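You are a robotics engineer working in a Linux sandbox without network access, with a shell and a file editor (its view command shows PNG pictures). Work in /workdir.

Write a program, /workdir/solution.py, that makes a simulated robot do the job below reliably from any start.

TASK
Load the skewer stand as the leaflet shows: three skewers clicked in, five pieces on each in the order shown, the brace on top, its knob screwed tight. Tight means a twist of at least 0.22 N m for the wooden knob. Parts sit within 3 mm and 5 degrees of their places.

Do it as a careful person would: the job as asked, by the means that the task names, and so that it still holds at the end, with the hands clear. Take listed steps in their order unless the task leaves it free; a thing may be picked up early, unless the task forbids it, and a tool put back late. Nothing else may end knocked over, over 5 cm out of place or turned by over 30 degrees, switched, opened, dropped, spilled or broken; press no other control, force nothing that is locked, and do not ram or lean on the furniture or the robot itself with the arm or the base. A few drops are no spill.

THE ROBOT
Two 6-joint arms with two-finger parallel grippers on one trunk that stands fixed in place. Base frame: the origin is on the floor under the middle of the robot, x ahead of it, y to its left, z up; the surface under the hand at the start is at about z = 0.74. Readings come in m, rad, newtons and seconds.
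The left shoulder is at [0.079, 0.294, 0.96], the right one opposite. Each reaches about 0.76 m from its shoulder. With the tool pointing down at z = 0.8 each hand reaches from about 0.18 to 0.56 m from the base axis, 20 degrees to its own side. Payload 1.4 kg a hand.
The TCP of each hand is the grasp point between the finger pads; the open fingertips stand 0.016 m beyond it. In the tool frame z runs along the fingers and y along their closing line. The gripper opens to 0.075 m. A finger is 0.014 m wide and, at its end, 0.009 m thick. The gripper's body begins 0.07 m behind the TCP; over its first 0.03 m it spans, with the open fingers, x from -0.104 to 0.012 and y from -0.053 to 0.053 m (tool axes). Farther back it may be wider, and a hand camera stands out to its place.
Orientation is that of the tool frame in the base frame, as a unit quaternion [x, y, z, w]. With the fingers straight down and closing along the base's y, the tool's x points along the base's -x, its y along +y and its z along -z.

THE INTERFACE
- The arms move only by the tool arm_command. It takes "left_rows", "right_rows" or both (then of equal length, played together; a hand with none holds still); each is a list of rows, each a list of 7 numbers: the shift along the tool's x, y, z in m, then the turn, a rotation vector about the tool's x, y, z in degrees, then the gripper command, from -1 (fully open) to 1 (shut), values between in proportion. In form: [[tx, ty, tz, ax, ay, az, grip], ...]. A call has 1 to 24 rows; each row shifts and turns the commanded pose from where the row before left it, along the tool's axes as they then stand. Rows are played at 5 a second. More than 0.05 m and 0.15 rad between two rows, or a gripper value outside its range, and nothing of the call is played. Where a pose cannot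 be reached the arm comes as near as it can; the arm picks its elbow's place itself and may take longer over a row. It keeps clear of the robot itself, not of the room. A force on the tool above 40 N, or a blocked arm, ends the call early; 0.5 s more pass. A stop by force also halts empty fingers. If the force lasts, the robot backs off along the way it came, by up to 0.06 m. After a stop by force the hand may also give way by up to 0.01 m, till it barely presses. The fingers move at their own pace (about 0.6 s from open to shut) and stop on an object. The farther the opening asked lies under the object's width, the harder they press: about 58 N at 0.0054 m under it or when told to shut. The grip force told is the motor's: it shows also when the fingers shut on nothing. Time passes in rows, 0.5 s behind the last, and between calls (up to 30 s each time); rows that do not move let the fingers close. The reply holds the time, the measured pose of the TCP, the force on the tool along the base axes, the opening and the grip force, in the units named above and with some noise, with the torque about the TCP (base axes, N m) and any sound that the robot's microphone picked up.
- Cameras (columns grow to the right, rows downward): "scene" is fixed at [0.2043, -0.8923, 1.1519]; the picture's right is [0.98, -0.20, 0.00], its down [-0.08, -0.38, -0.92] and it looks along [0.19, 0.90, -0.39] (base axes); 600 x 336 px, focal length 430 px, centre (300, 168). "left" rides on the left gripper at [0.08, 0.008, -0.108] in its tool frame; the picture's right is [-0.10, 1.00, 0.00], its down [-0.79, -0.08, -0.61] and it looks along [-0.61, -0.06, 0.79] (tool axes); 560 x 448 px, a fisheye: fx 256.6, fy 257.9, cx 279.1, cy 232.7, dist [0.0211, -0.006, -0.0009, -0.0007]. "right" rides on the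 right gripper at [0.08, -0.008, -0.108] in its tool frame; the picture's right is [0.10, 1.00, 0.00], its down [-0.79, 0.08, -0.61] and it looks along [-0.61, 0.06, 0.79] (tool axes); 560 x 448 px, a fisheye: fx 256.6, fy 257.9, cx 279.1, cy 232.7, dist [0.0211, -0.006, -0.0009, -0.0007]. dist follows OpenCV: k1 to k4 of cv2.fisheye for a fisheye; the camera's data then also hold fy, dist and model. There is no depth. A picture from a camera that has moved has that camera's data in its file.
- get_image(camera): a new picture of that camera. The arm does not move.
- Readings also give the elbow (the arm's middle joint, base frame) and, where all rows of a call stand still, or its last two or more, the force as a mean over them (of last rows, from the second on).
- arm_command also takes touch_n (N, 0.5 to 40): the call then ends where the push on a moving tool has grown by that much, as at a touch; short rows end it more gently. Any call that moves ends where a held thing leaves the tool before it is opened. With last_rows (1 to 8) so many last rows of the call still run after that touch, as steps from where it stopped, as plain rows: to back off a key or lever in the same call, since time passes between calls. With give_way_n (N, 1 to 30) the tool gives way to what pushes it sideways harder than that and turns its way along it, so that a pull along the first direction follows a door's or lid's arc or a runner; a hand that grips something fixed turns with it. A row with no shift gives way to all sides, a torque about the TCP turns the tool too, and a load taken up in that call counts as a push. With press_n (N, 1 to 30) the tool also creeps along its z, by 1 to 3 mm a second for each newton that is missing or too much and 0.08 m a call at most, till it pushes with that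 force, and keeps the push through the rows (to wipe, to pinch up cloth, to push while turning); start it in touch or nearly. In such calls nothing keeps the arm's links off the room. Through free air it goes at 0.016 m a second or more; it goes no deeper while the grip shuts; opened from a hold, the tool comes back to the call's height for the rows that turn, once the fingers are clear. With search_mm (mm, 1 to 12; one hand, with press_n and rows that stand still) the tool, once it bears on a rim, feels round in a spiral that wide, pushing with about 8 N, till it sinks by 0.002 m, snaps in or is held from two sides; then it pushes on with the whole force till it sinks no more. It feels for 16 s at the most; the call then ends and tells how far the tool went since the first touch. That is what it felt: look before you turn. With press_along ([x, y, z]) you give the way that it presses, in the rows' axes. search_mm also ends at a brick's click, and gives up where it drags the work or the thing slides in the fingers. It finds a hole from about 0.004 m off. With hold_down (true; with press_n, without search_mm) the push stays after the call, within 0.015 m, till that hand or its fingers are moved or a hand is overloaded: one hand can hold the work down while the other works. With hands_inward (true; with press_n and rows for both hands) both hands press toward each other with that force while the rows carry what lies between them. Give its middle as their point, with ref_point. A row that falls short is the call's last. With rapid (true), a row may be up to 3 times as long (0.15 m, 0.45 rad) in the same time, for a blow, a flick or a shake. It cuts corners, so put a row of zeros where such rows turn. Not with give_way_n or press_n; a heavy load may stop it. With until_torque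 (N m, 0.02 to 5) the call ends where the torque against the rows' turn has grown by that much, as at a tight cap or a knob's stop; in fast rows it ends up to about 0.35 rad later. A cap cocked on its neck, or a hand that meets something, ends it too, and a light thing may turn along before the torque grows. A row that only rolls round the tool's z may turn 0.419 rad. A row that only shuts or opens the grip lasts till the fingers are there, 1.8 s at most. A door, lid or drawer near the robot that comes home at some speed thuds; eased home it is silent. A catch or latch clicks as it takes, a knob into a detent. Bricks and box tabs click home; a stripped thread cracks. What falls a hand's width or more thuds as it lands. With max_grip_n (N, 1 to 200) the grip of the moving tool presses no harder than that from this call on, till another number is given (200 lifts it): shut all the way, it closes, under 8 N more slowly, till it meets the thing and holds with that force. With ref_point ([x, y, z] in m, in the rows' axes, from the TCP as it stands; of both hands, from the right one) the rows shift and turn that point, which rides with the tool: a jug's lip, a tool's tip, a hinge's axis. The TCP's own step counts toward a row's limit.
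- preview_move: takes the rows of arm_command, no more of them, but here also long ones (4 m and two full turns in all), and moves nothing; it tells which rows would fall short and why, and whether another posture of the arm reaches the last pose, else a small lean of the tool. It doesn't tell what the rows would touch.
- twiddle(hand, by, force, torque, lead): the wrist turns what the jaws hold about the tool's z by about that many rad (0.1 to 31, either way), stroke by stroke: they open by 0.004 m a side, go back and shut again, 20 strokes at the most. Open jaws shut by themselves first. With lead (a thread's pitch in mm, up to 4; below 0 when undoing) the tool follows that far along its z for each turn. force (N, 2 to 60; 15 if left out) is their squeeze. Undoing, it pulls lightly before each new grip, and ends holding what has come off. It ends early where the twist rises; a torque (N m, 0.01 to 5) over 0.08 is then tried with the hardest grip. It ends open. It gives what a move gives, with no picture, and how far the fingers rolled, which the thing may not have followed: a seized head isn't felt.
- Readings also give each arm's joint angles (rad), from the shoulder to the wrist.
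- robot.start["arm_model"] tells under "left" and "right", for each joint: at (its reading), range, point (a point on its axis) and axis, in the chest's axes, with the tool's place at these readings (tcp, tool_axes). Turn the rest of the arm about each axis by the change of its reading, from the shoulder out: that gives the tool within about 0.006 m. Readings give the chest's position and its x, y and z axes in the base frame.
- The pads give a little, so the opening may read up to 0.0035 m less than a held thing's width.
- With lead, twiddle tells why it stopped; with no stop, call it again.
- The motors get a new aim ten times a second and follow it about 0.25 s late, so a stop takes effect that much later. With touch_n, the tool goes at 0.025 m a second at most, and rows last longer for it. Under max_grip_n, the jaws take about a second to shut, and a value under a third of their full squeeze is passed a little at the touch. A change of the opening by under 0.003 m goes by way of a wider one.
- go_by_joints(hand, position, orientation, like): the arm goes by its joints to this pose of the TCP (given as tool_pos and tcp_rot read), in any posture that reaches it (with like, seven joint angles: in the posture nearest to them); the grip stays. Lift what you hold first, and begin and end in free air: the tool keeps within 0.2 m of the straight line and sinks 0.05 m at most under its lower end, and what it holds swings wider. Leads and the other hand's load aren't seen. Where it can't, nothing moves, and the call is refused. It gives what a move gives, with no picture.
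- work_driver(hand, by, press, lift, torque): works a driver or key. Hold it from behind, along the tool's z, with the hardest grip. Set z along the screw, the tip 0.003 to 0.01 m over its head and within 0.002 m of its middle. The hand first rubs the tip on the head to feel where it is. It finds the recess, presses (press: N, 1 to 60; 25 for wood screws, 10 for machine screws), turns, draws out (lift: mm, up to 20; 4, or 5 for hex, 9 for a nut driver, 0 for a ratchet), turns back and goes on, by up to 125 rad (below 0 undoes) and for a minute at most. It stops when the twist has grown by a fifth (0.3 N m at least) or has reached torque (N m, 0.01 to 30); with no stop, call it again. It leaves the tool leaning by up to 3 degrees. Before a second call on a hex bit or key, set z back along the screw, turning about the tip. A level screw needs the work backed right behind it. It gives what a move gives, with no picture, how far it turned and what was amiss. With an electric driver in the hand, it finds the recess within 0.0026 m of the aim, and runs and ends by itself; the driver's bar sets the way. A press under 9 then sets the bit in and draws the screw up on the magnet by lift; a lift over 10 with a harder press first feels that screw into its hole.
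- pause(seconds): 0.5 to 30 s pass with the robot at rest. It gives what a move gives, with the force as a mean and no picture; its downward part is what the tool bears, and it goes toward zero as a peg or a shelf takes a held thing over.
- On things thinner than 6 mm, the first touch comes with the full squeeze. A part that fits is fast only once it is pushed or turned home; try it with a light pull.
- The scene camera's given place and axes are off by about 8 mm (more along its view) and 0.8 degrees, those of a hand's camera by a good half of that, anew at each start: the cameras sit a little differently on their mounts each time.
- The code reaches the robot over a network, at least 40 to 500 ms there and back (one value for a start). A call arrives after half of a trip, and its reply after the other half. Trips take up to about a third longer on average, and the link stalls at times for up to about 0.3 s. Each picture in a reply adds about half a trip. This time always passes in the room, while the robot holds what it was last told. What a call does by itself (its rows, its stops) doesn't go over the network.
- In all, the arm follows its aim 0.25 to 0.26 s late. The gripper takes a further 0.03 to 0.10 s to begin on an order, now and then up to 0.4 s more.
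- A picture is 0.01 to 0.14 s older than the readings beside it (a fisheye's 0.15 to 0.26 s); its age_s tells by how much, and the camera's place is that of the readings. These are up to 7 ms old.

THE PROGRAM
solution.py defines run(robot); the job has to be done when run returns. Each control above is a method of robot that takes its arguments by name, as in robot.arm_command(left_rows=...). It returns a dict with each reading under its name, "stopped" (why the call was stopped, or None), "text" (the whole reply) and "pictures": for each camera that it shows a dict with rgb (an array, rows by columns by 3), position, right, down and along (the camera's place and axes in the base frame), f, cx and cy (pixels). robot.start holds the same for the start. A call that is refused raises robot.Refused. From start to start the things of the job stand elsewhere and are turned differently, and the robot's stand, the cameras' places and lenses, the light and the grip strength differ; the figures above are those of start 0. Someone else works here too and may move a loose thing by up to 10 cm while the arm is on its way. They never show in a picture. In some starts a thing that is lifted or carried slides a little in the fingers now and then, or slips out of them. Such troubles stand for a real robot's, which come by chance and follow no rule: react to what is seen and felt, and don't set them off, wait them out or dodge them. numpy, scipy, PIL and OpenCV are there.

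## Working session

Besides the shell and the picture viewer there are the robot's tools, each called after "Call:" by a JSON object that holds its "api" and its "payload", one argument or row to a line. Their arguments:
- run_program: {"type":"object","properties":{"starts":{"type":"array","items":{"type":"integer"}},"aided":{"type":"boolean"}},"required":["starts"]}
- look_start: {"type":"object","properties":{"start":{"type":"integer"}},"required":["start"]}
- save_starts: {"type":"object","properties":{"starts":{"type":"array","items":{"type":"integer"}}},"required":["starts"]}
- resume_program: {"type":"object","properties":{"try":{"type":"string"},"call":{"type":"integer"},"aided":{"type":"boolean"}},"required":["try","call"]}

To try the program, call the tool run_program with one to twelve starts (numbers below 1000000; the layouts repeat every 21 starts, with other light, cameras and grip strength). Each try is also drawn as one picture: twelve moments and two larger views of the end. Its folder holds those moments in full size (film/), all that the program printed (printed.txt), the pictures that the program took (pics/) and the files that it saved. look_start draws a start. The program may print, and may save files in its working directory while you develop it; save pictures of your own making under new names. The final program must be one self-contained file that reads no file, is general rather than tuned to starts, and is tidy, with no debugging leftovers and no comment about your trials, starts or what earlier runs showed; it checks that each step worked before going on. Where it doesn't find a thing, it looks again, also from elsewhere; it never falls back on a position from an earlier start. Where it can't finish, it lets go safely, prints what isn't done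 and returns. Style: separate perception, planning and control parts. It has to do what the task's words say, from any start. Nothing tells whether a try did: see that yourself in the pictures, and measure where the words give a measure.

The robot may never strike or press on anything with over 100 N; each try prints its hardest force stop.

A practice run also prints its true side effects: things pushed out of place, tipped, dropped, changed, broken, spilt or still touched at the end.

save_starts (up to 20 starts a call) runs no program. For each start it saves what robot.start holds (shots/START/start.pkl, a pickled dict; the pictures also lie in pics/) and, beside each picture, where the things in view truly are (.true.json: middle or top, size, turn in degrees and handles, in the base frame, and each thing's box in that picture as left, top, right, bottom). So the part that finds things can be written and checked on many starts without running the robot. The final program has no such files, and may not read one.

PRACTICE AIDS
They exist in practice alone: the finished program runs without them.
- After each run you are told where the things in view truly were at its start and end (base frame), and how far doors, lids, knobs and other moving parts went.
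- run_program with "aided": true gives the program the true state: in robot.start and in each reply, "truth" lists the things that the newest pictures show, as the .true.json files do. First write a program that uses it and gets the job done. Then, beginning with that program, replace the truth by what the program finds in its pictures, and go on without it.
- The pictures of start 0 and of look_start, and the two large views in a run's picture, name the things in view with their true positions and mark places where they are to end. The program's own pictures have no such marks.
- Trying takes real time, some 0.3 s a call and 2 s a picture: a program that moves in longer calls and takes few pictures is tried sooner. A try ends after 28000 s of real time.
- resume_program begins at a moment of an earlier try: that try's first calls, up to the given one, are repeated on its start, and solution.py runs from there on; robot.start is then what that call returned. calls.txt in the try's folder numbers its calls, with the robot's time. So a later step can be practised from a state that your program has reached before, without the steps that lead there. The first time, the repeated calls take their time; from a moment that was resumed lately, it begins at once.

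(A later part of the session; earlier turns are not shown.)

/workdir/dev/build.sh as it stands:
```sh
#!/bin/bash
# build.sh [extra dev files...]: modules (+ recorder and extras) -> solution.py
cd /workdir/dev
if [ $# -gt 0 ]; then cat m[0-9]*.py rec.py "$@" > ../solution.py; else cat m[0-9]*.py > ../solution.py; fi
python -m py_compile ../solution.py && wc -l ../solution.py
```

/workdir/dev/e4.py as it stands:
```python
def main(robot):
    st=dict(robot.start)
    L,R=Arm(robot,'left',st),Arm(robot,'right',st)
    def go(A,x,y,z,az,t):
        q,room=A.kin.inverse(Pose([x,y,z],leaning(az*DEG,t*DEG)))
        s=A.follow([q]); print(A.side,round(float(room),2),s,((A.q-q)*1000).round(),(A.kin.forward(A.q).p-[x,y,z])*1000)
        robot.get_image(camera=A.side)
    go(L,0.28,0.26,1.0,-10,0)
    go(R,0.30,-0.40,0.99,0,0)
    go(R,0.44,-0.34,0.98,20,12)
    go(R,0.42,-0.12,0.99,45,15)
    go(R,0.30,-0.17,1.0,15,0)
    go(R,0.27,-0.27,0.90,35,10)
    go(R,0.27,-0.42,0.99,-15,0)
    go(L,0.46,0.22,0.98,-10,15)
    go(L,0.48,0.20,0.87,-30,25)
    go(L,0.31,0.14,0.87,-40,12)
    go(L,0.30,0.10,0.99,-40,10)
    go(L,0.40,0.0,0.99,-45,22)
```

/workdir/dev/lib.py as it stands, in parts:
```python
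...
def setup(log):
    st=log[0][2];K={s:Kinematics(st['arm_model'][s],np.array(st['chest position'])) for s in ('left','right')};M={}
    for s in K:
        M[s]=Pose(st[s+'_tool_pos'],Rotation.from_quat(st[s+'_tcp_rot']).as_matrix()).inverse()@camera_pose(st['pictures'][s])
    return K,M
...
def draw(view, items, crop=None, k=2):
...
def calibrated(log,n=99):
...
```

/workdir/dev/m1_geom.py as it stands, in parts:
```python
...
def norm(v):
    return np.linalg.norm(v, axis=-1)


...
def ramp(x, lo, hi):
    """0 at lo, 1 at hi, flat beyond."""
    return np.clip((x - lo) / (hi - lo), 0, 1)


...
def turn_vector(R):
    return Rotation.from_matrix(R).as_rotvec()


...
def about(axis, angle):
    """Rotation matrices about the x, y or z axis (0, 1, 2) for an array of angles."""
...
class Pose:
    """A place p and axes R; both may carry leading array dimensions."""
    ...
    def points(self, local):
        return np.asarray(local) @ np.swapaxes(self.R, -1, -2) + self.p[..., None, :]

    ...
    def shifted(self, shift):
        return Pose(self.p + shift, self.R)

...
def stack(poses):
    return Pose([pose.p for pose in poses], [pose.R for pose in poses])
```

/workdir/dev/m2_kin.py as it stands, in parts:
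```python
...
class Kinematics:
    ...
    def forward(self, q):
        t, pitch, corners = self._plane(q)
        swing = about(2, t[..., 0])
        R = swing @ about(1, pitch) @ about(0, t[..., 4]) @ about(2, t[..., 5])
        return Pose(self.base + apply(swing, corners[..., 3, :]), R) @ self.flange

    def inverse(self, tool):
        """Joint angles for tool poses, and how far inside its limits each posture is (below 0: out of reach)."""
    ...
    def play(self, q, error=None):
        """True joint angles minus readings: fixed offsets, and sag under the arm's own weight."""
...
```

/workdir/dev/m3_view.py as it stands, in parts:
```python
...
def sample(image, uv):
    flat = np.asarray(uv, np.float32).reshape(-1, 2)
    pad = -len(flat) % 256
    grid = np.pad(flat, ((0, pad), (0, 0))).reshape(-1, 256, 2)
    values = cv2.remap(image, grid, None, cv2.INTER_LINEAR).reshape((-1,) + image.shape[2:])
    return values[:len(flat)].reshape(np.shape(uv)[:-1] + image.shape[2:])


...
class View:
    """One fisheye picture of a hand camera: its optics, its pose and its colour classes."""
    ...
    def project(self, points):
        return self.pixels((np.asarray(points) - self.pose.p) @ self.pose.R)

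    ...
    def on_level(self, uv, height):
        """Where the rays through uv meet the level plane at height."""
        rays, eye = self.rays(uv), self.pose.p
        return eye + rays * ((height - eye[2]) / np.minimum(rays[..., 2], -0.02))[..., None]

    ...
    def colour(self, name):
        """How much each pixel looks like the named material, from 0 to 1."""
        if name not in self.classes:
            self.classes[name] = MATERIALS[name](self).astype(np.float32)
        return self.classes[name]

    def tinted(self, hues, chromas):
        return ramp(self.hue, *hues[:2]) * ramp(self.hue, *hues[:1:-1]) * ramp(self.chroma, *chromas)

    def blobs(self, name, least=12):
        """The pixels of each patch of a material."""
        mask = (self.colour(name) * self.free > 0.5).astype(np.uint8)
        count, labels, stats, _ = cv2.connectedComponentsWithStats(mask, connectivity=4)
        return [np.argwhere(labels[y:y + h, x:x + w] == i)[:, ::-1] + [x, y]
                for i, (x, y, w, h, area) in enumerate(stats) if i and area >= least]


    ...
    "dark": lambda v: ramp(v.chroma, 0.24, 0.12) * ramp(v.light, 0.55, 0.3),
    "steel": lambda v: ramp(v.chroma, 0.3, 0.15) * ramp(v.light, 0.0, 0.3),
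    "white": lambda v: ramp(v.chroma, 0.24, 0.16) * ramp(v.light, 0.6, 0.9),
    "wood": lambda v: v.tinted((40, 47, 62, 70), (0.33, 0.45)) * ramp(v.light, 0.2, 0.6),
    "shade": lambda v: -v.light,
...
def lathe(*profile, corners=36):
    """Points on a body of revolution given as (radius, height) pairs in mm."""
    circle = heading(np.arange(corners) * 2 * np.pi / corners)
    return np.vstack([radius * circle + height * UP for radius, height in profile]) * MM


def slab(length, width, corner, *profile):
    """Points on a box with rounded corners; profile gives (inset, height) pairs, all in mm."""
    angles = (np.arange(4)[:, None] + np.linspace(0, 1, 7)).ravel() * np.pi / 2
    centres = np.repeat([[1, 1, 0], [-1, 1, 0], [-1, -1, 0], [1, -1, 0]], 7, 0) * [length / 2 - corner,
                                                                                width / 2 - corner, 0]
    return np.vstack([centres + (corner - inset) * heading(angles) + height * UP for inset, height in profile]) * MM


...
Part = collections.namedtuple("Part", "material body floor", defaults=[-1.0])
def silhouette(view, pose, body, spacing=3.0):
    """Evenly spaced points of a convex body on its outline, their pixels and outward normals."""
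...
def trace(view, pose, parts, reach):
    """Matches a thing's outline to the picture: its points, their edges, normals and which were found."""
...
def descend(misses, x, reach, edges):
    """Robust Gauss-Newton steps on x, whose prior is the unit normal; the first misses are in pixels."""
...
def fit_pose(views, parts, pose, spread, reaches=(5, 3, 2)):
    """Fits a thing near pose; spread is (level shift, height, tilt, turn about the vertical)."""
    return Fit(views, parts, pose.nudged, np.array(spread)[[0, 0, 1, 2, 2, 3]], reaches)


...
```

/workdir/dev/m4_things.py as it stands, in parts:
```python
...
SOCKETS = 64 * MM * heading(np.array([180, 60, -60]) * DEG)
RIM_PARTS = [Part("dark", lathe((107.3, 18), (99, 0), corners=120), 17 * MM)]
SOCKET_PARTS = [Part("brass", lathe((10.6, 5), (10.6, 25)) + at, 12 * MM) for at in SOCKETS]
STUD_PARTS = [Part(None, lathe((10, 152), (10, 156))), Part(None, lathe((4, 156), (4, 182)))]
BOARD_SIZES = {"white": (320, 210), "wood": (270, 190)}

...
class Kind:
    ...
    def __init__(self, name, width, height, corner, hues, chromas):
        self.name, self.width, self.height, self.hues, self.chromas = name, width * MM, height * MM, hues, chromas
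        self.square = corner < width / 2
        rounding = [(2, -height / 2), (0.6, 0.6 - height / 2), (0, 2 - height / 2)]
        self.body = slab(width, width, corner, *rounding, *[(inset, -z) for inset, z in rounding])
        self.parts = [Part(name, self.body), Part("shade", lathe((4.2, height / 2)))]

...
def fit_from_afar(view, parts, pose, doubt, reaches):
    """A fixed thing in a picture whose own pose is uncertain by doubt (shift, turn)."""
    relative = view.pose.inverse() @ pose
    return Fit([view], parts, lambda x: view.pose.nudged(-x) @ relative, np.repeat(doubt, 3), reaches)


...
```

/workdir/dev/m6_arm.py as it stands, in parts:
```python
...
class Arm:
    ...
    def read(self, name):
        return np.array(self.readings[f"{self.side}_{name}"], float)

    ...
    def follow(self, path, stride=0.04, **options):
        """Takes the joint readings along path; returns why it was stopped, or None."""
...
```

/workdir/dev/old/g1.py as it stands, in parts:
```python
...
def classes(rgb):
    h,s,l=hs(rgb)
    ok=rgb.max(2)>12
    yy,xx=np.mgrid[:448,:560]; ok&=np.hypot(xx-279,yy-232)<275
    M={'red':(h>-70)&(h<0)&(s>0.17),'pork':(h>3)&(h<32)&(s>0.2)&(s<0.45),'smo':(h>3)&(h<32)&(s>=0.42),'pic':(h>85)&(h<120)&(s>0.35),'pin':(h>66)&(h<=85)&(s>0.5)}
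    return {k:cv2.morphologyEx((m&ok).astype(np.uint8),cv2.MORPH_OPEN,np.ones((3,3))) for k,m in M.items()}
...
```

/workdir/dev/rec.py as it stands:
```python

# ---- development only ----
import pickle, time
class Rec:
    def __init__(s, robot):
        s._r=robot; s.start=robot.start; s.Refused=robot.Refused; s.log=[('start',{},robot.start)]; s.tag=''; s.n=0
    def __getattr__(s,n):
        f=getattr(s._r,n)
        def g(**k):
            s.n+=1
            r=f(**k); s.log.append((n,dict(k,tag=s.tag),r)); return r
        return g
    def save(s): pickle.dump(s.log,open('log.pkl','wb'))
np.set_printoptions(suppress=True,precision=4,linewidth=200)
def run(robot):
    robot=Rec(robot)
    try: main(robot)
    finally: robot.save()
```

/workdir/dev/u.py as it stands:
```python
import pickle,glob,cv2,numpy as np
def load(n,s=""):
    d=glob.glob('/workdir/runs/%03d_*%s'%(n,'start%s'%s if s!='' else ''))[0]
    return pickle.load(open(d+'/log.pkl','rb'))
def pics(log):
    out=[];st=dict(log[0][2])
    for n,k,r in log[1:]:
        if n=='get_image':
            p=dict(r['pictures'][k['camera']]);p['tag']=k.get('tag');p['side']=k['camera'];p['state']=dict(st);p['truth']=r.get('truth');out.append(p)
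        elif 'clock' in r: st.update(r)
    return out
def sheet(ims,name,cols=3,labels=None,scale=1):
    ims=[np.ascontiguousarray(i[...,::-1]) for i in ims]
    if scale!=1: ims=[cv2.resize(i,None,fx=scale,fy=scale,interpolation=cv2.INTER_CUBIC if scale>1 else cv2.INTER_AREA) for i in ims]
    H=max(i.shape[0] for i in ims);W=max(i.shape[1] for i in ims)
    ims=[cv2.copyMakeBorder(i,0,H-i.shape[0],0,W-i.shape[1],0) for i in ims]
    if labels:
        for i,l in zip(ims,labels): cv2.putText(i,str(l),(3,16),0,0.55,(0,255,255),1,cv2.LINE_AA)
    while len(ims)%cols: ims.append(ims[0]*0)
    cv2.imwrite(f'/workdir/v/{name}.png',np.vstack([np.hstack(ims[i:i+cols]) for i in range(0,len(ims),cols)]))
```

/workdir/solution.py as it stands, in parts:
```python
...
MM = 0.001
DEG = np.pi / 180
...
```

View /workdir/v/a.png

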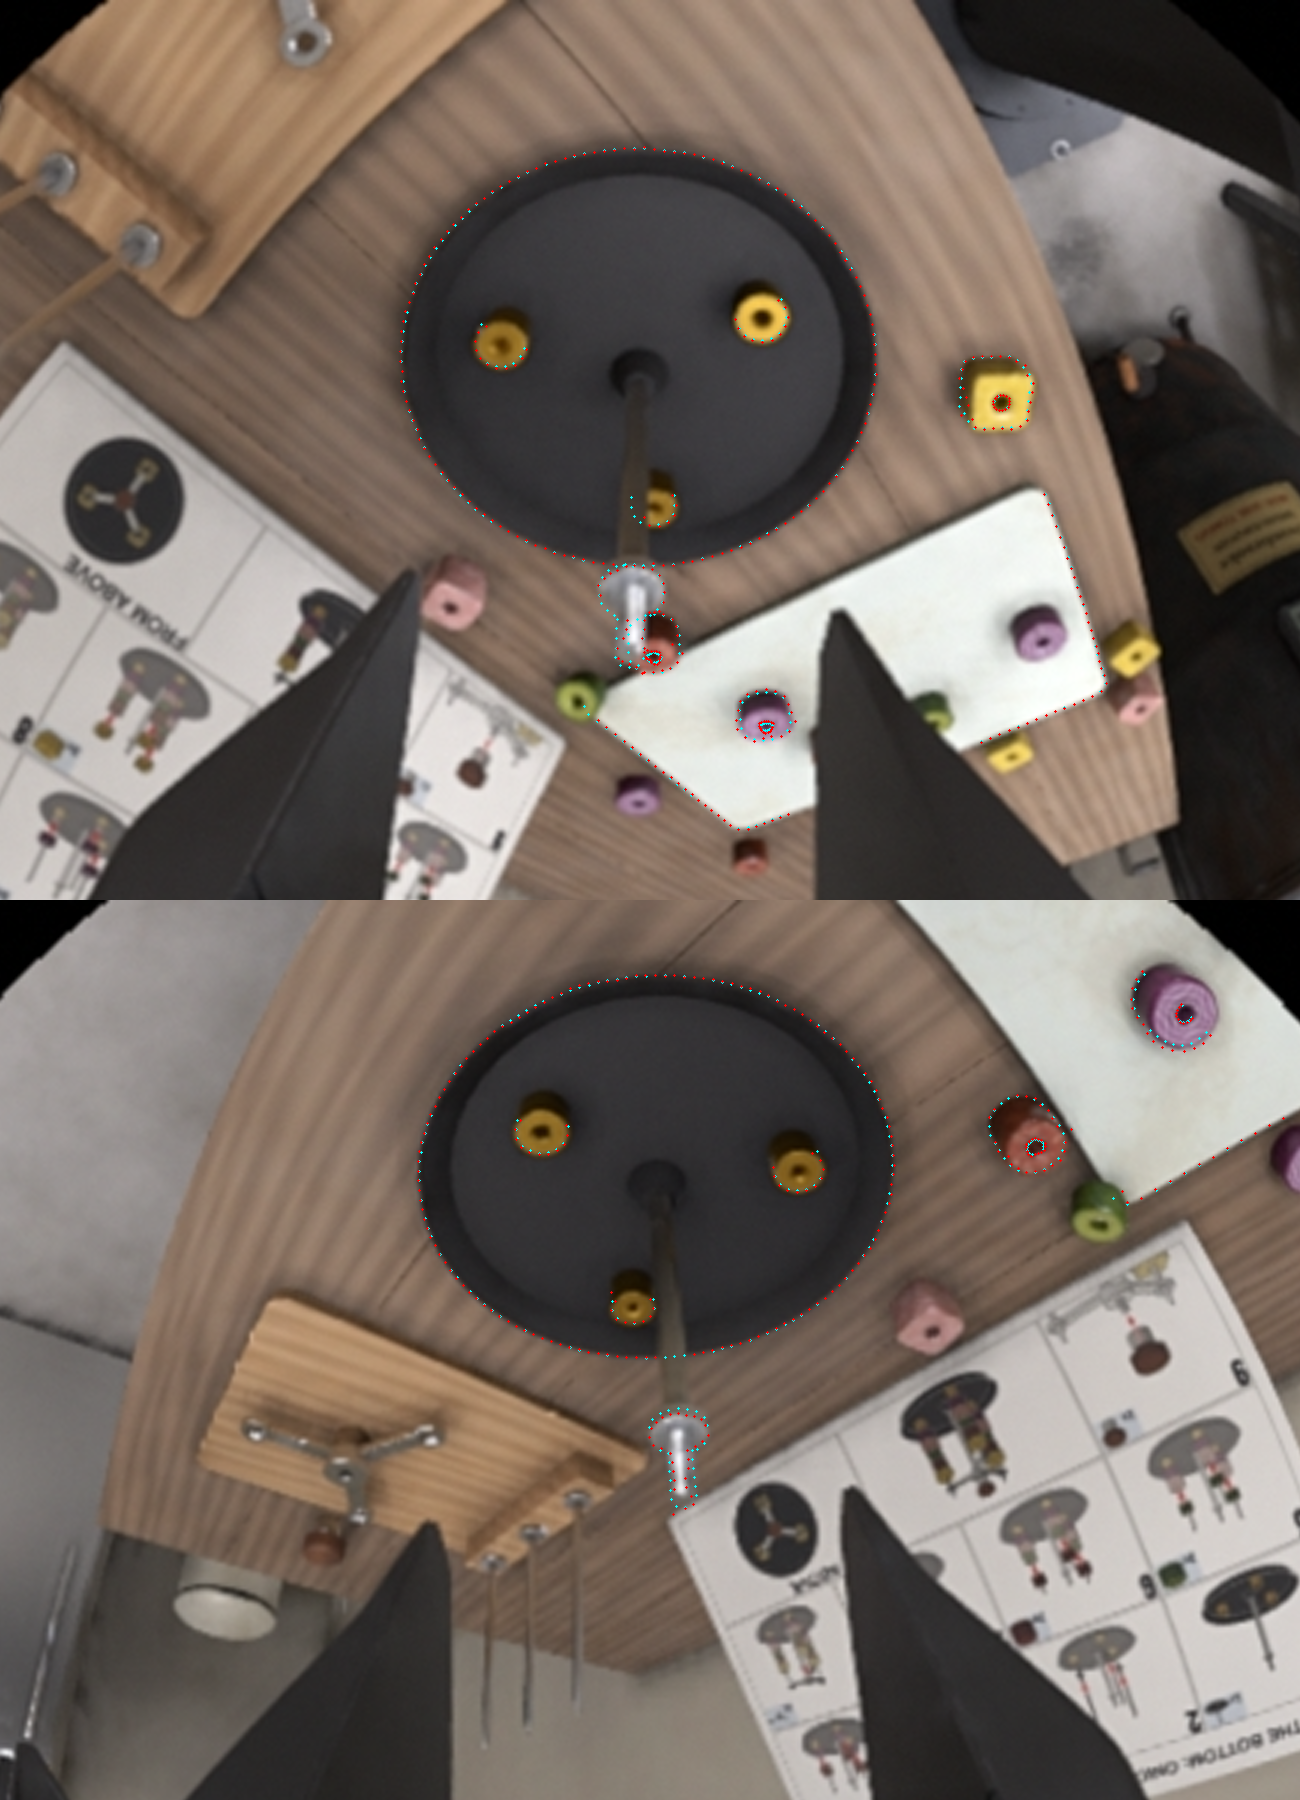

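```bash
cd /workdir/dev; cat > t5.py <<'EOF'
from lib import *
import json,collections
A=[];ims=[]
for s in range(40):
    st=pickle.load(open(f'../shots/{s}/start.pkl','rb'));K,M=setup([(0,0,st)])
    for sd in K:
        v=View(st['pictures'][sd],K[sd],np.array(st[sd+'_joint angles'])[K[sd].joints],M[sd],0.075)
        m=(v.free>0)&(v.hue>30)&(v.hue<65)&(v.chroma>0.18)&(v.light>0.1)
        t=m&(v.chroma<0.38);w=m&(v.chroma>0.42)&(v.hue>44)
        f=lambda m:[np.median(a[m]) if m.sum()>500 else np.nan for a in (v.hue,v.chroma,v.light)]
        A.append(f(t)+f(w))
        if sd=='right' and s<21: ims.append((np.dstack([v.colour('wood'),v.colour('steel'),v.colour('white')])*255*v.free[...,None]).astype(np.uint8)[:340])
print(np.nanpercentile(A,[0,5,50,95,100],axis=0));sheet(ims[:20],'a',5,scale=0.6)
log=load(7,2);K,M,(stand,boards,things),V=calibrated(log)
for v in V[1:6]:
    p=np.array([[0.36,-0.28,0.75],[0.38,-0.38,0.75],[0.4,-0.22,0.74]]);uv=v.project(p);print([sample(cv2.blur(a,(7,7)),uv) for a in (v.hue,v.chroma,v.light)])
EOF
python t5.py
```

```text
[[46.437  0.235  0.397 51.46   0.429  0.256]
 [47.199  0.255  0.454 52.62   0.43   0.424]
 [48.976  0.28   0.578 54.903  0.435  0.692]
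 [51.393  0.307  0.675 56.26   0.45   0.882]
 [52.262  0.316  0.732 56.722  0.455  0.901]]
[array([53.255, 53.255, 47.159], dtype=float32), array([0.353, 0.362, 0.263], dtype=float32), array([1.036, 0.866, 0.756], dtype=float32)]
[array([52.166, 53.759, 47.408], dtype=float32), array([0.311, 0.329, 0.245], dtype=float32), array([1.148, 0.974, 0.867], dtype=float32)]
[array([ 0.   ,  0.   , 47.338], dtype=float32), array([0.   , 0.   , 0.245], dtype=float32), array([0.   , 0.   , 0.809], dtype=float32)]
[array([55.448, 54.254, 47.306], dtype=float32), array([0.369, 0.374, 0.271], dtype=float32), array([0.736, 0.627, 0.472], dtype=float32)]
[array([54.727, 51.795, 47.562], dtype=float32), array([0.39 , 0.385, 0.269], dtype=float32), array([0.884, 0.75 , 0.729], dtype=float32)]
```

View /workdir/v/a.png

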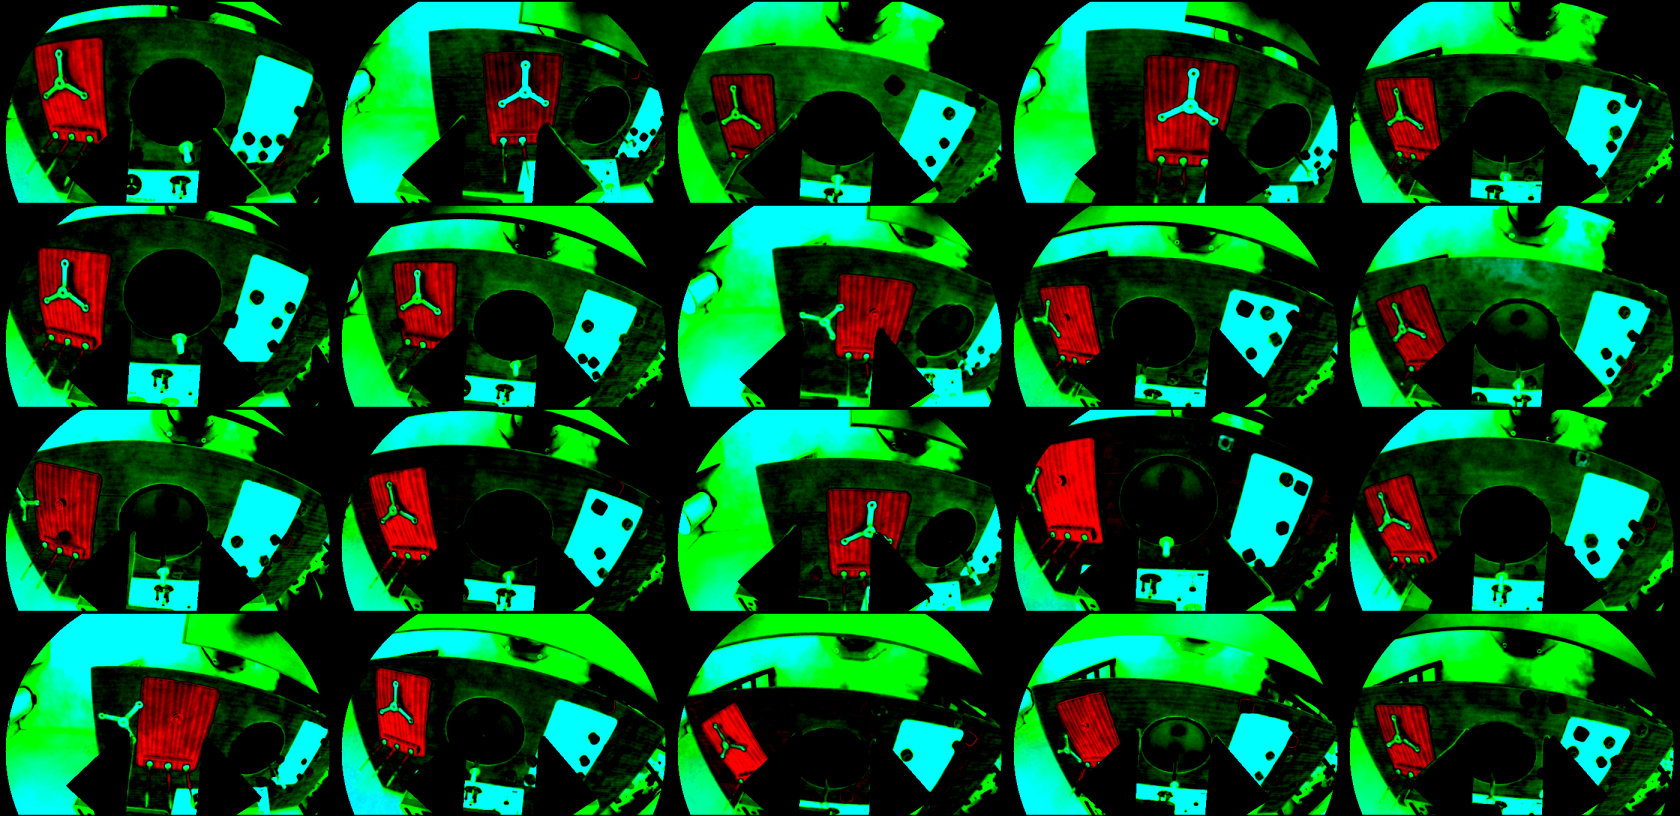

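```bash
cd /workdir/dev; python - <<'EOF'
s=open('m3_view.py').read()
s=s.replace('''v.tinted((40, 47, 62, 70), (0.33, 0.45)) * ramp(v.light, 0.2, 0.6)''','''v.tinted((40, 47, 62, 70), (0.1, 0.2)) * ramp(v.chroma * np.sin(v.hue * DEG), 0.22, 0.3)''')
s=s.replace('''"steel": lambda v: ramp(v.chroma, 0.3, 0.15) * ramp(v.light, 0.0, 0.3)''','''"steel": lambda v: ramp(v.chroma, 0.25, 0.13) * ramp(v.light, -0.1, 0.2)''')
open('m3_view.py','w').write(s)
s=open('m4_things.py').read()
s=s.replace('''self.parts = [Part(name, self.body), Part("shade", lathe((4.2, height / 2)))]''','''self.parts = [Part(name, self.body)]
        self.hole = [Part("shade", lathe((4.2, height / 2)))]''')
open('m4_things.py','w').write(s)
EOF
cat > t7.py <<'EOF'
from lib import *
def fitdims(V,mk,g0,sp,reaches=(3,2,2)):
    """mk(g)->(pose,parts): generic shape fit by finite differences of silhouettes"""
    g=np.array(g0,float)
    for reach in reaches:
        pose,parts=mk(g);E=[]
        for v in V:
            for pi,part in enumerate(parts):
                P,uv,n=silhouette(v,pose,part.body);P2,e,n2,ok=trace(v,pose,parts,reach) if pi==0 else (P2,e,n2,ok)
            E.append((v,v.project(pose.points(P2))[ok],e[ok],n2[ok]))
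        def res(g2):
            pose2,parts2=mk(g2);r=[]
            for v,uv,e,n in E:
                if not len(uv): continue
                S=[silhouette(v,pose2,p.body,1.0) for p in parts2];U=np.vstack([s[1] for s in S]);N=np.vstack([s[2] for s in S])
                j=(norm(uv[:,None]-U[None])+3*norm(n[:,None]-N[None])).argmin(1);r.append(((U[j]-e)*N[j]).sum(1))
            return np.concatenate(r)
        y,_=descend(lambda y:(lambda r0:r0)(res(g0+np.round(y,9)*sp)),(g-g0)/sp,reach,sum(len(e[1]) for e in E)) if 0 else (None,None)
        for soft in (reach,reach/3):
            r=res(g);J=np.stack([(res(g+d)-res(g-d))/2 for d in np.diag(np.minimum(sp,0.3))],1)/np.minimum(sp,0.3)
            w=1/(1+(r/soft)**2)/0.36;g=g-np.linalg.solve(J.T@(J*w[:,None])+np.diag(1/np.square(sp)),J.T@(w*r)+(g-g0)/np.square(sp))
    return g,np.median(abs(r)),len(r)
if __name__=='__main__':
  R={}
  for s in (0,2,7):
    log=load(7,s);K,M,(stand,boards,things),V=calibrated(log);print(s,len(things));R[s]=(stand,boards,things,V)
    for nm,b in boards.items():
        print(nm,fitdims(V,lambda g:(b@Pose([g[0]*MM,g[1]*MM,0],about(2,g[2]*DEG/3)),[Part(nm,slab(g[3],g[4],g[6],(0,0),(0,g[5])),g[5]*MM-MM)]),np.array([0,0,0,*BOARD_SIZES[nm],10,12.]),np.array([3,3,3,3,3,1,4.])))
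    b=boards['wood']
    for y in (-55,0,55):
        f=fit_pose(V[1:7],[Part('steel',lathe((9.5,31),(9.5,34.5)))],b@Pose([0.112,y*MM,0]),(0.005,0.003,1e-5,1e-5),(8,4,2));print(' collar',(b.inverse()@f.pose).p*1000,f.agreement)
    print('stand',fitdims(V,lambda g:(stand,[Part('dark',lathe((g[0],g[1]),(99,0),corners=120),g[1]*MM-MM)]+[Part('brass',lathe((g[2],5),(g[2],g[3]))+at*g[4]/64,0.012) for at in SOCKETS]),np.array([107.3,18,10.6,25,64]),np.ones(5)*2))
    print('stud',fitdims([V[i] for i in (2,3,4,10,11)],lambda g:(stand.shifted([g[0]*MM,g[1]*MM,0]),[Part(None,lathe((g[2],g[3]),(g[2],g[4]))),Part(None,lathe((g[5],g[4]),(g[5],g[6])))]),np.array([0,0,10,152,156,4,182]),np.ones(7)*2))
EOF
python t7.py
```

```text
0 16
white (array([ -0.029,  -0.074,  -0.004, 319.623, 209.713,   9.802,  13.024]), np.float64(0.13371951306905586), 619)
wood (array([  0.063,   0.028,   0.036, 269.825, 189.968,   9.066,  11.843]), np.float64(0.1399954681541863), 588)
 collar [101.133 -55.275   2.431] 0.8030058113261529
 collar [101.108   0.204   0.234] 0.7087719630873481
 collar [100.482  55.016   3.457] 0.824053966916791
stand (array([107.93 ,  17.886,  10.562,  26.294,  63.747]), np.float64(0.2604768926508729), 1281)
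stud (array([ -0.316,   0.308,  10.083, 153.649, 154.595,   3.665, 179.92 ]), np.float64(0.4001599512811295), 113)
2 12
white (array([  0.024,   0.003,   0.113, 319.498, 209.543,  10.075,  12.533]), np.float64(0.12059921249537446), 645)
wood (array([  0.329,  -0.116,  -0.021, 269.027, 189.704,   9.48 ,  11.434]), np.float64(0.2093392182401186), 478)
 collar [101.789 -55.513   0.974] 0.6717533659100402
 collar [103.573   0.031  -0.53 ] 0.7661534668047214
 collar [103.937  55.148  -2.569] 0.7777511651974297
stand (array([107.603,  17.952,  10.452,  26.218,  63.953]), np.float64(0.20393442468507925), 1193)
stud (array([ -0.732,   0.399,   9.995, 154.846, 155.977,   2.342, 183.747]), np.float64(0.4622479467141445), 132)
7 16
white (array([  0.106,   0.008,   0.007, 319.508, 209.783,  10.001,  12.975]), np.float64(0.1018945479874258), 548)
wood (array([ -0.114,  -0.031,  -0.122, 269.372, 189.488,   9.806,  12.047]), np.float64(0.20647650078601462), 519)
 collar [102.44  -55.124   0.889] 0.7522891853622264
 collar [101.579  -0.063   1.988] 0.7569213153321822
 collar [100.56   55.08    2.446] 0.743676327285155
stand (array([107.623,  17.801,  10.471,  26.798,  63.853]), np.float64(0.20460634470211586), 1210)
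stud (array([ -0.293,   0.334,   9.845, 152.684, 155.221,   3.387, 181.514]), np.float64(0.5407506732217384), 136)
```

```bash
cd /workdir/dev; python - <<'EOF'
s=open('m4_things.py').read()
s=s.replace("(107.3, 18)","(107.6, 18)").replace("lathe((10.6, 5), (10.6, 25))","lathe((10.5, 5), (10.5, 26.2))").replace("lathe((10, 152), (10, 156))","lathe((10, 153), (10, 155))").replace("lathe((4, 156), (4, 182))","lathe((3.8, 155), (3.8, 182))").replace("(320, 210)","(319.6, 209.7)").replace("(270, 190)","(269.5, 189.7)")
open('m4_things.py','w').write(s)
s=open('e4.py').read()
s=s.replace("; print(A.side,round(float(room),2),s,((A.q-q)*1000).round(),(A.kin.forward(A.q).p-[x,y,z])*1000)","")
s+='''    def wiggle(A):
        q0=A.q
        for j in range(6):
            for sg in (1,-1):
                A.follow([q0+np.eye(6)[j]*0.05*sg]);A.follow([q0]);robot.tag='w%d'%j;robot.get_image(camera=A.side)
    go(L,0.38,0.06,0.99,-40,15);wiggle(L)
    go(L,0.28,0.36,0.99,0,0)
    go(R,0.36,-0.17,1.0,30,8);wiggle(R)
'''
open('e5.py','w').write(s)
EOF
./build.sh e5.py
```

```text
830 ../solution.py
```

Call:
{"api": "run_program", "payload": {
  "starts": [14,11]
}}

```text
start 14: the program ran to its end; ended at 93 s after 102 calls; force stops 0; side effects: none; picture: runs/008_start14/film.png
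truly, at the start (base frame, m): skewer stand middle [0.427, -0.112, 0.831], turned -90.0 degrees; three-armed brace middle [0.376, -0.421, 0.773], turned -84.0 degrees; red onion piece middle [0.296, 0.292, 0.749], turned 52.0 degrees; red onion piece middle [0.637, 0.266, 0.749], turned -24.0 degrees; red onion piece middle [0.416, 0.298, 0.749], turned 90.0 degrees; pork cube middle [0.431, 0.11, 0.763], turned 3.0 degrees; pork cube middle [0.551, 0.074, 0.763], turned -158.0 degrees; pork cube middle [0.243, 0.024, 0.753], turned 5.0 degrees; pickle chunk middle [0.431, 0.226, 0.759], turned -129.0 degrees; pickle chunk middle [0.501, 0.302, 0.749], turned 96.0 degrees; pickle chunk middle [0.368, 0.233, 0.759], turned 52.0 degrees; smoked sausage chunk middle [0.615, 0.182, 0.751], turned -56.0 degrees; smoked sausage chunk middle [0.644, 0.124, 0.751], turned -99.0 degrees; smoked sausage chunk middle [0.566, -0.03, 0.751], turned 99.0 degrees; pineapple chunk middle [0.478, 0.057, 0.76], turned 92.0 degrees; pineapple chunk middle [0.351, 0.307, 0.75], turned -83.0 degrees
truly, at the end (base frame, m): skewer stand middle [0.427, -0.112, 0.831], turned -90.0 degrees; three-armed brace middle [0.376, -0.421, 0.773], turned -84.0 degrees; red onion piece middle [0.296, 0.292, 0.749], turned 52.0 degrees; red onion piece middle [0.637, 0.266, 0.749], turned -24.0 degrees; red onion piece middle [0.416, 0.298, 0.749], turned 90.0 degrees; pork cube middle [0.431, 0.11, 0.763], turned 3.0 degrees; pork cube middle [0.551, 0.074, 0.763], turned -158.0 degrees; pork cube middle [0.243, 0.024, 0.753], turned 5.0 degrees; pickle chunk middle [0.431, 0.226, 0.759], turned -129.0 degrees; pickle chunk middle [0.501, 0.302, 0.749], turned 96.0 degrees; pickle chunk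 middle [0.368, 0.233, 0.759], turned 52.0 degrees; smoked sausage chunk middle [0.615, 0.182, 0.751], turned -56.0 degrees; smoked sausage chunk middle [0.644, 0.124, 0.751], turned -99.0 degrees; smoked sausage chunk middle [0.566, -0.03, 0.751], turned 99.0 degrees; pineapple chunk middle [0.478, 0.057, 0.76], turned 92.0 degrees; pineapple chunk middle [0.351, 0.307, 0.75], turned -83.0 degrees

start 11: the program ran to its end; ended at 123 s after 102 calls; force stops 0; side effects: none; picture: runs/008_start11/film.png
truly, at the start (base frame, m): skewer stand middle [0.415, -0.12, 0.831], turned -90.0 degrees; three-armed brace middle [0.355, -0.412, 0.773], turned -86.0 degrees; red onion piece middle [0.327, 0.206, 0.759], turned -94.0 degrees; red onion piece middle [0.34, 0.297, 0.749], turned 28.0 degrees; red onion piece middle [0.487, 0.071, 0.759], turned -157.0 degrees; pork cube middle [0.555, 0.311, 0.753], turned -125.0 degrees; pork cube middle [0.51, 0.215, 0.763], turned -104.0 degrees; pork cube middle [0.557, -0.106, 0.753], turned 75.0 degrees; pickle chunk middle [0.243, 0.277, 0.749], turned -87.0 degrees; pickle chunk middle [0.426, 0.294, 0.749], turned -68.0 degrees; pickle chunk middle [0.558, 0.023, 0.755], turned 1.0 degrees; smoked sausage chunk middle [0.569, 0.155, 0.761], turned -128.0 degrees; smoked sausage chunk middle [0.435, 0.155, 0.761], turned -111.0 degrees; smoked sausage chunk middle [0.642, 0.197, 0.751], turned -21.0 degrees; pineapple chunk middle [0.245, 0.115, 0.75], turned 74.0 degrees; pineapple chunk middle [0.304, 0.085, 0.76], turned -101.0 degrees
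truly, at the end (base frame, m): skewer stand middle [0.415, -0.12, 0.831], turned -90.0 degrees; three-armed brace middle [0.355, -0.412, 0.773], turned -86.0 degrees; red onion piece middle [0.327, 0.206, 0.759], turned -94.0 degrees; red onion piece middle [0.34, 0.297, 0.749], turned 28.0 degrees; red onion piece middle [0.487, 0.071, 0.759], turned -157.0 degrees; pork cube middle [0.555, 0.311, 0.753], turned -125.0 degrees; pork cube middle [0.51, 0.215, 0.763], turned -104.0 degrees; pork cube middle [0.557, -0.106, 0.753], turned 75.0 degrees; pickle chunk middle [0.243, 0.277, 0.749], turned -87.0 degrees; pickle chunk middle [0.426, 0.294, 0.749], turned -68.0 degrees; pickle chunk middle [0.558, 0.023, 0.755], turned 1.0 degrees; smoked sausage chunk middle [0.569, 0.155, 0.761], turned -128.0 degrees; smoked sausage chunk middle [0.435, 0.155, 0.761], turned -111.0 degrees; smoked sausage chunk middle [0.642, 0.197, 0.751], turned -21.0 degrees; pineapple chunk middle [0.245, 0.115, 0.75], turned 74.0 degrees; pineapple chunk middle [0.304, 0.085, 0.76], turned -101.0 degrees
```

```bash
cd /workdir/dev; cat > t8.py <<'EOF'
from lib import *
for s in (14,11):
    log=load(8,s);K,M,(stand,boards,things),V=calibrated(log,12);print(s,len(things))
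    for sd in K: print(sd,K[sd].error[:9]/DEG,K[sd].error[9:]*1000)
    parts=[Part(p.material,t.pose.points(p.body),p.floor+t.pose.p[2]) for t in things for p in t.parts]
    prev=None
    for v in V[12:]:
        if not v.tag.startswith('w'): continue
        f=fit_from_afar(v,parts,Pose([0,0,0]),(0.005,1*DEG),(4,2,2));cam=f.pose.inverse()@v.pose
        qt=v.kin.inverse((cam@v.mount.inverse()).shifted(-v.kin.error[9:]))[0]
        d=np.r_[(cam.p-v.pose.p)*1000,turn_vector(cam.R@v.pose.R.T)*1000];e=qt-v.q-v.kin.play(v.q)
        if prev and prev[0]==(v.side,v.tag): print(v.side[0],v.tag,'dread',((v.q-prev[1])*1000).round(),'derr',((e-prev[2])*1000).round(1),(d-prev[3]).round(1))
        prev=((v.side,v.tag),v.q,e,d)
EOF
python t8.py
```

```text
14 17
left [ 0.074  0.093 -0.659 -0.058  1.257  0.26  -0.013  0.215  0.263] [-2.59  -3.067 -0.403]
right [-0.124 -0.624  0.222 -0.526  1.228  1.377  0.044  0.154  0.078] [-0.236  2.671  0.268]
l w0 dread [-2. -3. 16. -5. -1. -2.] derr [-5.4  1.6 -3.6  1.5  0.7 -0.7] [ 1.3  1.2  0.3  0.4 -0.8  4.9]
l w1 dread [  3. -11.  -5.  -5.   2.  -1.] derr [-0.6 -4.   4.9 -2.5 -1.   2.1] [-0.7  0.3  0.1 -2.2 -0.4  2.5]
l w2 dread [-2. -1.  9. -9.  0.  2.] derr [ 2.5 -1.4 -0.5  1.9 -0.5 -0.3] [-0.7 -0.4  0.6 -0.3  0.3 -2.9]
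l w3 dread [  0.  -2.  14. -14.  -1.  -4.] derr [ 0.1 -0.6 -0.2  0.   1.4  2.3] [-0.2 -0.1  0.2  0.1 -1.1  2.5]
l w4 dread [ 0.  0.  0. -2. -3.  2.] derr [ 0.7  1.9 -3.4  2.  -3.3 -0.8] [ 0.1 -0.4  0.1 -2.   2.3 -2.3]
l w5 dread [  2.   5. -14.   6.   0.  -2.] derr [-1.8 -3.1  6.3 -4.3  2.5 -2.1] [ 0.2  1.  -0.5  1.7 -2.6  0.5]
l w5 dread [-861. -450.  559.  151.   18. -165.] derr [ -5.    9.1 -25.2  14.8 -12.9  -3.2] [  3.1   1.    3.1 -11.    1.7  -0.2]
r w0 dread [-5. -5.  7.  0. -2. -2.] derr [-5.5 -2.9  2.4 -1.9  0.9  0.6] [ 0.1 -1.3  0.1  0.2 -2.6 -6.2]
r w1 dread [ 0. -3.  5.  1.  9.  3.] derr [-0.6 -0.2 -4.4  2.7 -3.1 -0.6] [ 0.1  0.   0.9  3.5 -0.6  0.5]
r w2 dread [ 0. -7. -4.  5.  2.  0.] derr [ 0.2  1.3  1.7 -0.6 -1.5 -0.4] [ 0.   0.1 -0.6  0.3  2.8  0.8]
r w3 dread [ 0. -4.  0.  2.  3. -1.] derr [-0.3  0.9  1.8 -1.2 -0.3 -1. ] [ 0.1 -0.1 -0.6 -0.5  1.4  0.8]
r w4 dread [ 3.  0.  0. -3. -2.  0.] derr [-2.5  3.1 -5.2  2.5 -4.2  2.3] [ 0.6  0.2  0.3  3.9  2.2 -4.2]
r w5 dread [-4. -2. -2.  2.  0. -5.] derr [ 4.2 -1.1  2.1 -0.9  1.9 -1.9] [-0.4  0.5 -0.1 -2.1 -0.7  5.8]
11 13
left [-0.702 -0.225  0.597  2.912 -1.916  4.132  0.015  0.176  0.284] [-0.247  0.602 -0.448]
right [-0.137 -0.327  0.445  2.455  0.743 -2.01   0.019  0.198  0.458] [-2.491 -0.931  0.543]
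l w0 dread [  3.   7. -14.  12.  -3.   0.] derr [-6.2  0.6 -0.6  1.2 -1.3 -0.5] [ 1.   1.5  0.1 -0.2  1.6  5.5]
l w1 dread [-5. -9. 17. -9. -4. -4.] derr [ 5.2 -1.1 -2.   1.9  2.8  1.2] [-1.  -1.1  0.8  1.4 -2.4 -3.5]
l w2 dread [ 2.  4.  9. 10. -2. -1.] derr [-2.   1.8 -0.9  1.   1.3  1.5] [ 0.4  0.3 -0.2  2.   0.9  3.6]
l w3 dread [ 0.  0.  5.  2. -3. -2.] derr [ 0.4 -2.9  2.4 -2.9  2.8 -0.5] [-0.1  0.2  0.1  0.2 -4.4 -0.4]
l w4 dread [ 0.  0. -4.  4. -7. -2.] derr [ 0.5  0.3 -0.2 -0.3 -2.3  1.8] [-0.2 -0.5 -0.1 -2.1  1.4  0.7]
l w5 dread [-2.  0.  0.  0. -3. -7.] derr [ 1.4  0.1 -0.7 -0.3  1.4 -1.6] [ 0.1 -0.2  0.1  0.8 -1.8 -2.7]
l w5 dread [-861. -454.  558.  150.   15. -166.] derr [  1.1  -6.6  -9.7   8.7 -12.7   7.6] [  0.6  -1.1   3.3 -12.4  -5.    5.9]
r w0 dread [ 7. -3. -1.  0. -2.  8.] derr [-5.6 -0.1 -1.7  0.1 -0.1 -1.1] [ 0.6 -1.2  0.3  0.7 -1.6 -4.5]
r w1 dread [ 0. -7. 12.  0. -2.  0.] derr [-0.1  0.7 -2.1  1.1  2.1 -0.1] [ 0.2 -0.1  0.3 -1.8 -1.1 -0.2]
r w2 dread [ 0.  0.  0. -2.  0.  0.] derr [-0.1 -0.6  0.7 -0.4  0.6  0. ] [-0.1 -0.1 -0.  -0.4 -0.5 -0.2]
r w3 dread [ 2. -6.  7.  0.  0.  0.] derr [-1.6  1.3  1.4 -1.2  0.6  0.7] [ 0.3 -0.2 -0.6 -1.1  1.2 -2.4]
r w4 dread [-2. -1.  0. -2. -2.  0.] derr [ 2.7  1.  -1.7  1.3 -2.5  0.3] [-0.1  0.8  0.1  2.   1.6  2.7]
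r w5 dread [  0.   2.   0.  -5.   0. -10.] derr [-0.7 -0.3  0.9 -1.3  0.6 -2.2] [ 0.3 -0.4 -0.2 -0.5 -1.   1.4]
```

```bash
cd /workdir/dev
cat > t9.py <<'EOF'
from lib import *
ims=[]
C={}
for r,s in ((7,0),(7,2),(7,7),(8,14),(8,11)):
    log=load(r,s);K,M,res,V=calibrated(log,12);C[s]=(K,M,res,V[:12]);n=0
    for v in V[:12]:
        v.classes['knob']=v.tinted((22,28,42,46),(0.3,0.4)).astype(np.float32)
        for b in v.blobs('knob',150):
            at=v.on_level(b.mean(0),0.765);h=[np.median(a[b[:,1],b[:,0]]) for a in (v.hue,v.chroma,v.light)]
            if at[1]<0.1 and h[0]>29 and 0.2<at[0]<0.7:
                print(s,v.side,at,len(b),np.round(h,2))
                if n<4: ims.append(draw(v,[],(*b.mean(0),30),k=5));n+=1
    while n<4: ims.append(ims[0]*0);n+=1
P=pics(load(5));v=P[13]['rgb'];ims.append(cv2.resize(v[130:250,220:340],(300,300),interpolation=cv2.INTER_CUBIC))
sheet(ims,'a',6)
for s in C:
    for v in C[s][3]: v.classes={}
pickle.dump(C,open('cal.pkl','wb'))
EOF
python t9.py
```

```text
0 right [ 0.5   -0.215  0.765] 405 [36.7   0.44  0.48]
0 right [ 0.499 -0.214  0.765] 580 [37.58  0.44  0.46]
0 right [ 0.5   -0.214  0.765] 275 [38.72  0.45  0.31]
0 left [0.516 0.047 0.765] 244 [33.21  0.67 -0.16]
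0 left [0.422 0.099 0.765] 323 [30.58  0.46  0.06]
0 left [0.512 0.046 0.765] 194 [30.84  0.74 -0.08]
0 left [ 0.498 -0.214  0.765] 162 [39.52  0.46  0.47]
0 left [0.417 0.095 0.765] 265 [30.47  0.48 -0.18]
0 left [0.503 0.045 0.765] 201 [32.61  0.74 -0.38]
0 left [ 0.499 -0.217  0.765] 150 [40.97  0.49  0.28]
0 left [0.512 0.041 0.765] 299 [33.55  0.61 -0.06]
0 left [ 0.499 -0.219  0.765] 216 [40.7   0.47  0.43]
2 right [ 0.454 -0.469  0.765] 382 [38.2   0.45  0.19]
2 right [ 0.457 -0.47   0.765] 694 [36.89  0.42  0.37]
2 right [ 0.455 -0.469  0.765] 282 [39.63  0.47  0.04]
2 right [ 0.458 -0.471  0.765] 478 [39.99  0.49  0.27]
2 right [ 0.454 -0.47   0.765] 357 [40.46  0.5   0.21]
2 left [0.545 0.078 0.765] 175 [35.02  0.75 -0.1 ]
2 left [0.549 0.059 0.765] 189 [34.97  0.73 -0.19]
7 right [ 0.46  -0.268  0.765] 279 [38.96  0.47  0.44]
7 right [ 0.461 -0.269  0.765] 580 [37.76  0.45  0.62]
7 right [ 0.565 -0.17   0.765] 176 [34.78  0.66 -0.3 ]
7 right [ 0.47  -0.264  0.765] 169 [34.04  0.38  0.52]
7 right [ 0.561 -0.16   0.765] 196 [34.24  0.61 -0.07]
7 right [ 0.461 -0.27   0.765] 362 [40.21  0.48  0.18]
7 right [ 0.564 -0.16   0.765] 195 [34.69  0.51 -0.18]
7 right [ 0.549 -0.171  0.765] 152 [35.02  0.75 -0.42]
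7 right [ 0.462 -0.268  0.765] 293 [39.56  0.48  0.39]
7 right [ 0.565 -0.168  0.765] 157 [33.4   0.5  -0.18]
7 left [ 0.571 -0.137  0.765] 170 [34.73  0.58 -0.15]
7 left [ 0.564 -0.123  0.765] 189 [36.08  0.63 -0.22]
7 left [ 0.566 -0.143  0.765] 152 [34.1   0.49 -0.16]
7 left [ 0.567 -0.144  0.765] 202 [34.37  0.56 -0.15]
7 left [ 0.461 -0.269  0.765] 177 [40.97  0.51  0.44]
14 right [ 0.552 -0.044  0.765] 181 [34.24  0.68 -0.17]
14 left [ 0.554 -0.014  0.765] 179 [36.23  0.74 -0.35]
14 left [ 0.548 -0.001  0.765] 247 [36.96  0.86 -0.36]
14 left [0.25  0.048 0.765] 245 [31.57  0.45 -0.22]
14 left [ 0.539 -0.01   0.765] 185 [37.79  0.82 -0.48]
14 left [ 0.552 -0.022  0.765] 178 [36.63  0.63 -0.25]
14 left [ 0.549 -0.023  0.765] 213 [38.17  0.74 -0.22]
11 right [ 0.6   -0.39   0.765] 274 [40.01  0.49  0.22]
11 right [ 0.603 -0.393  0.765] 231 [39.63  0.46  0.33]
```

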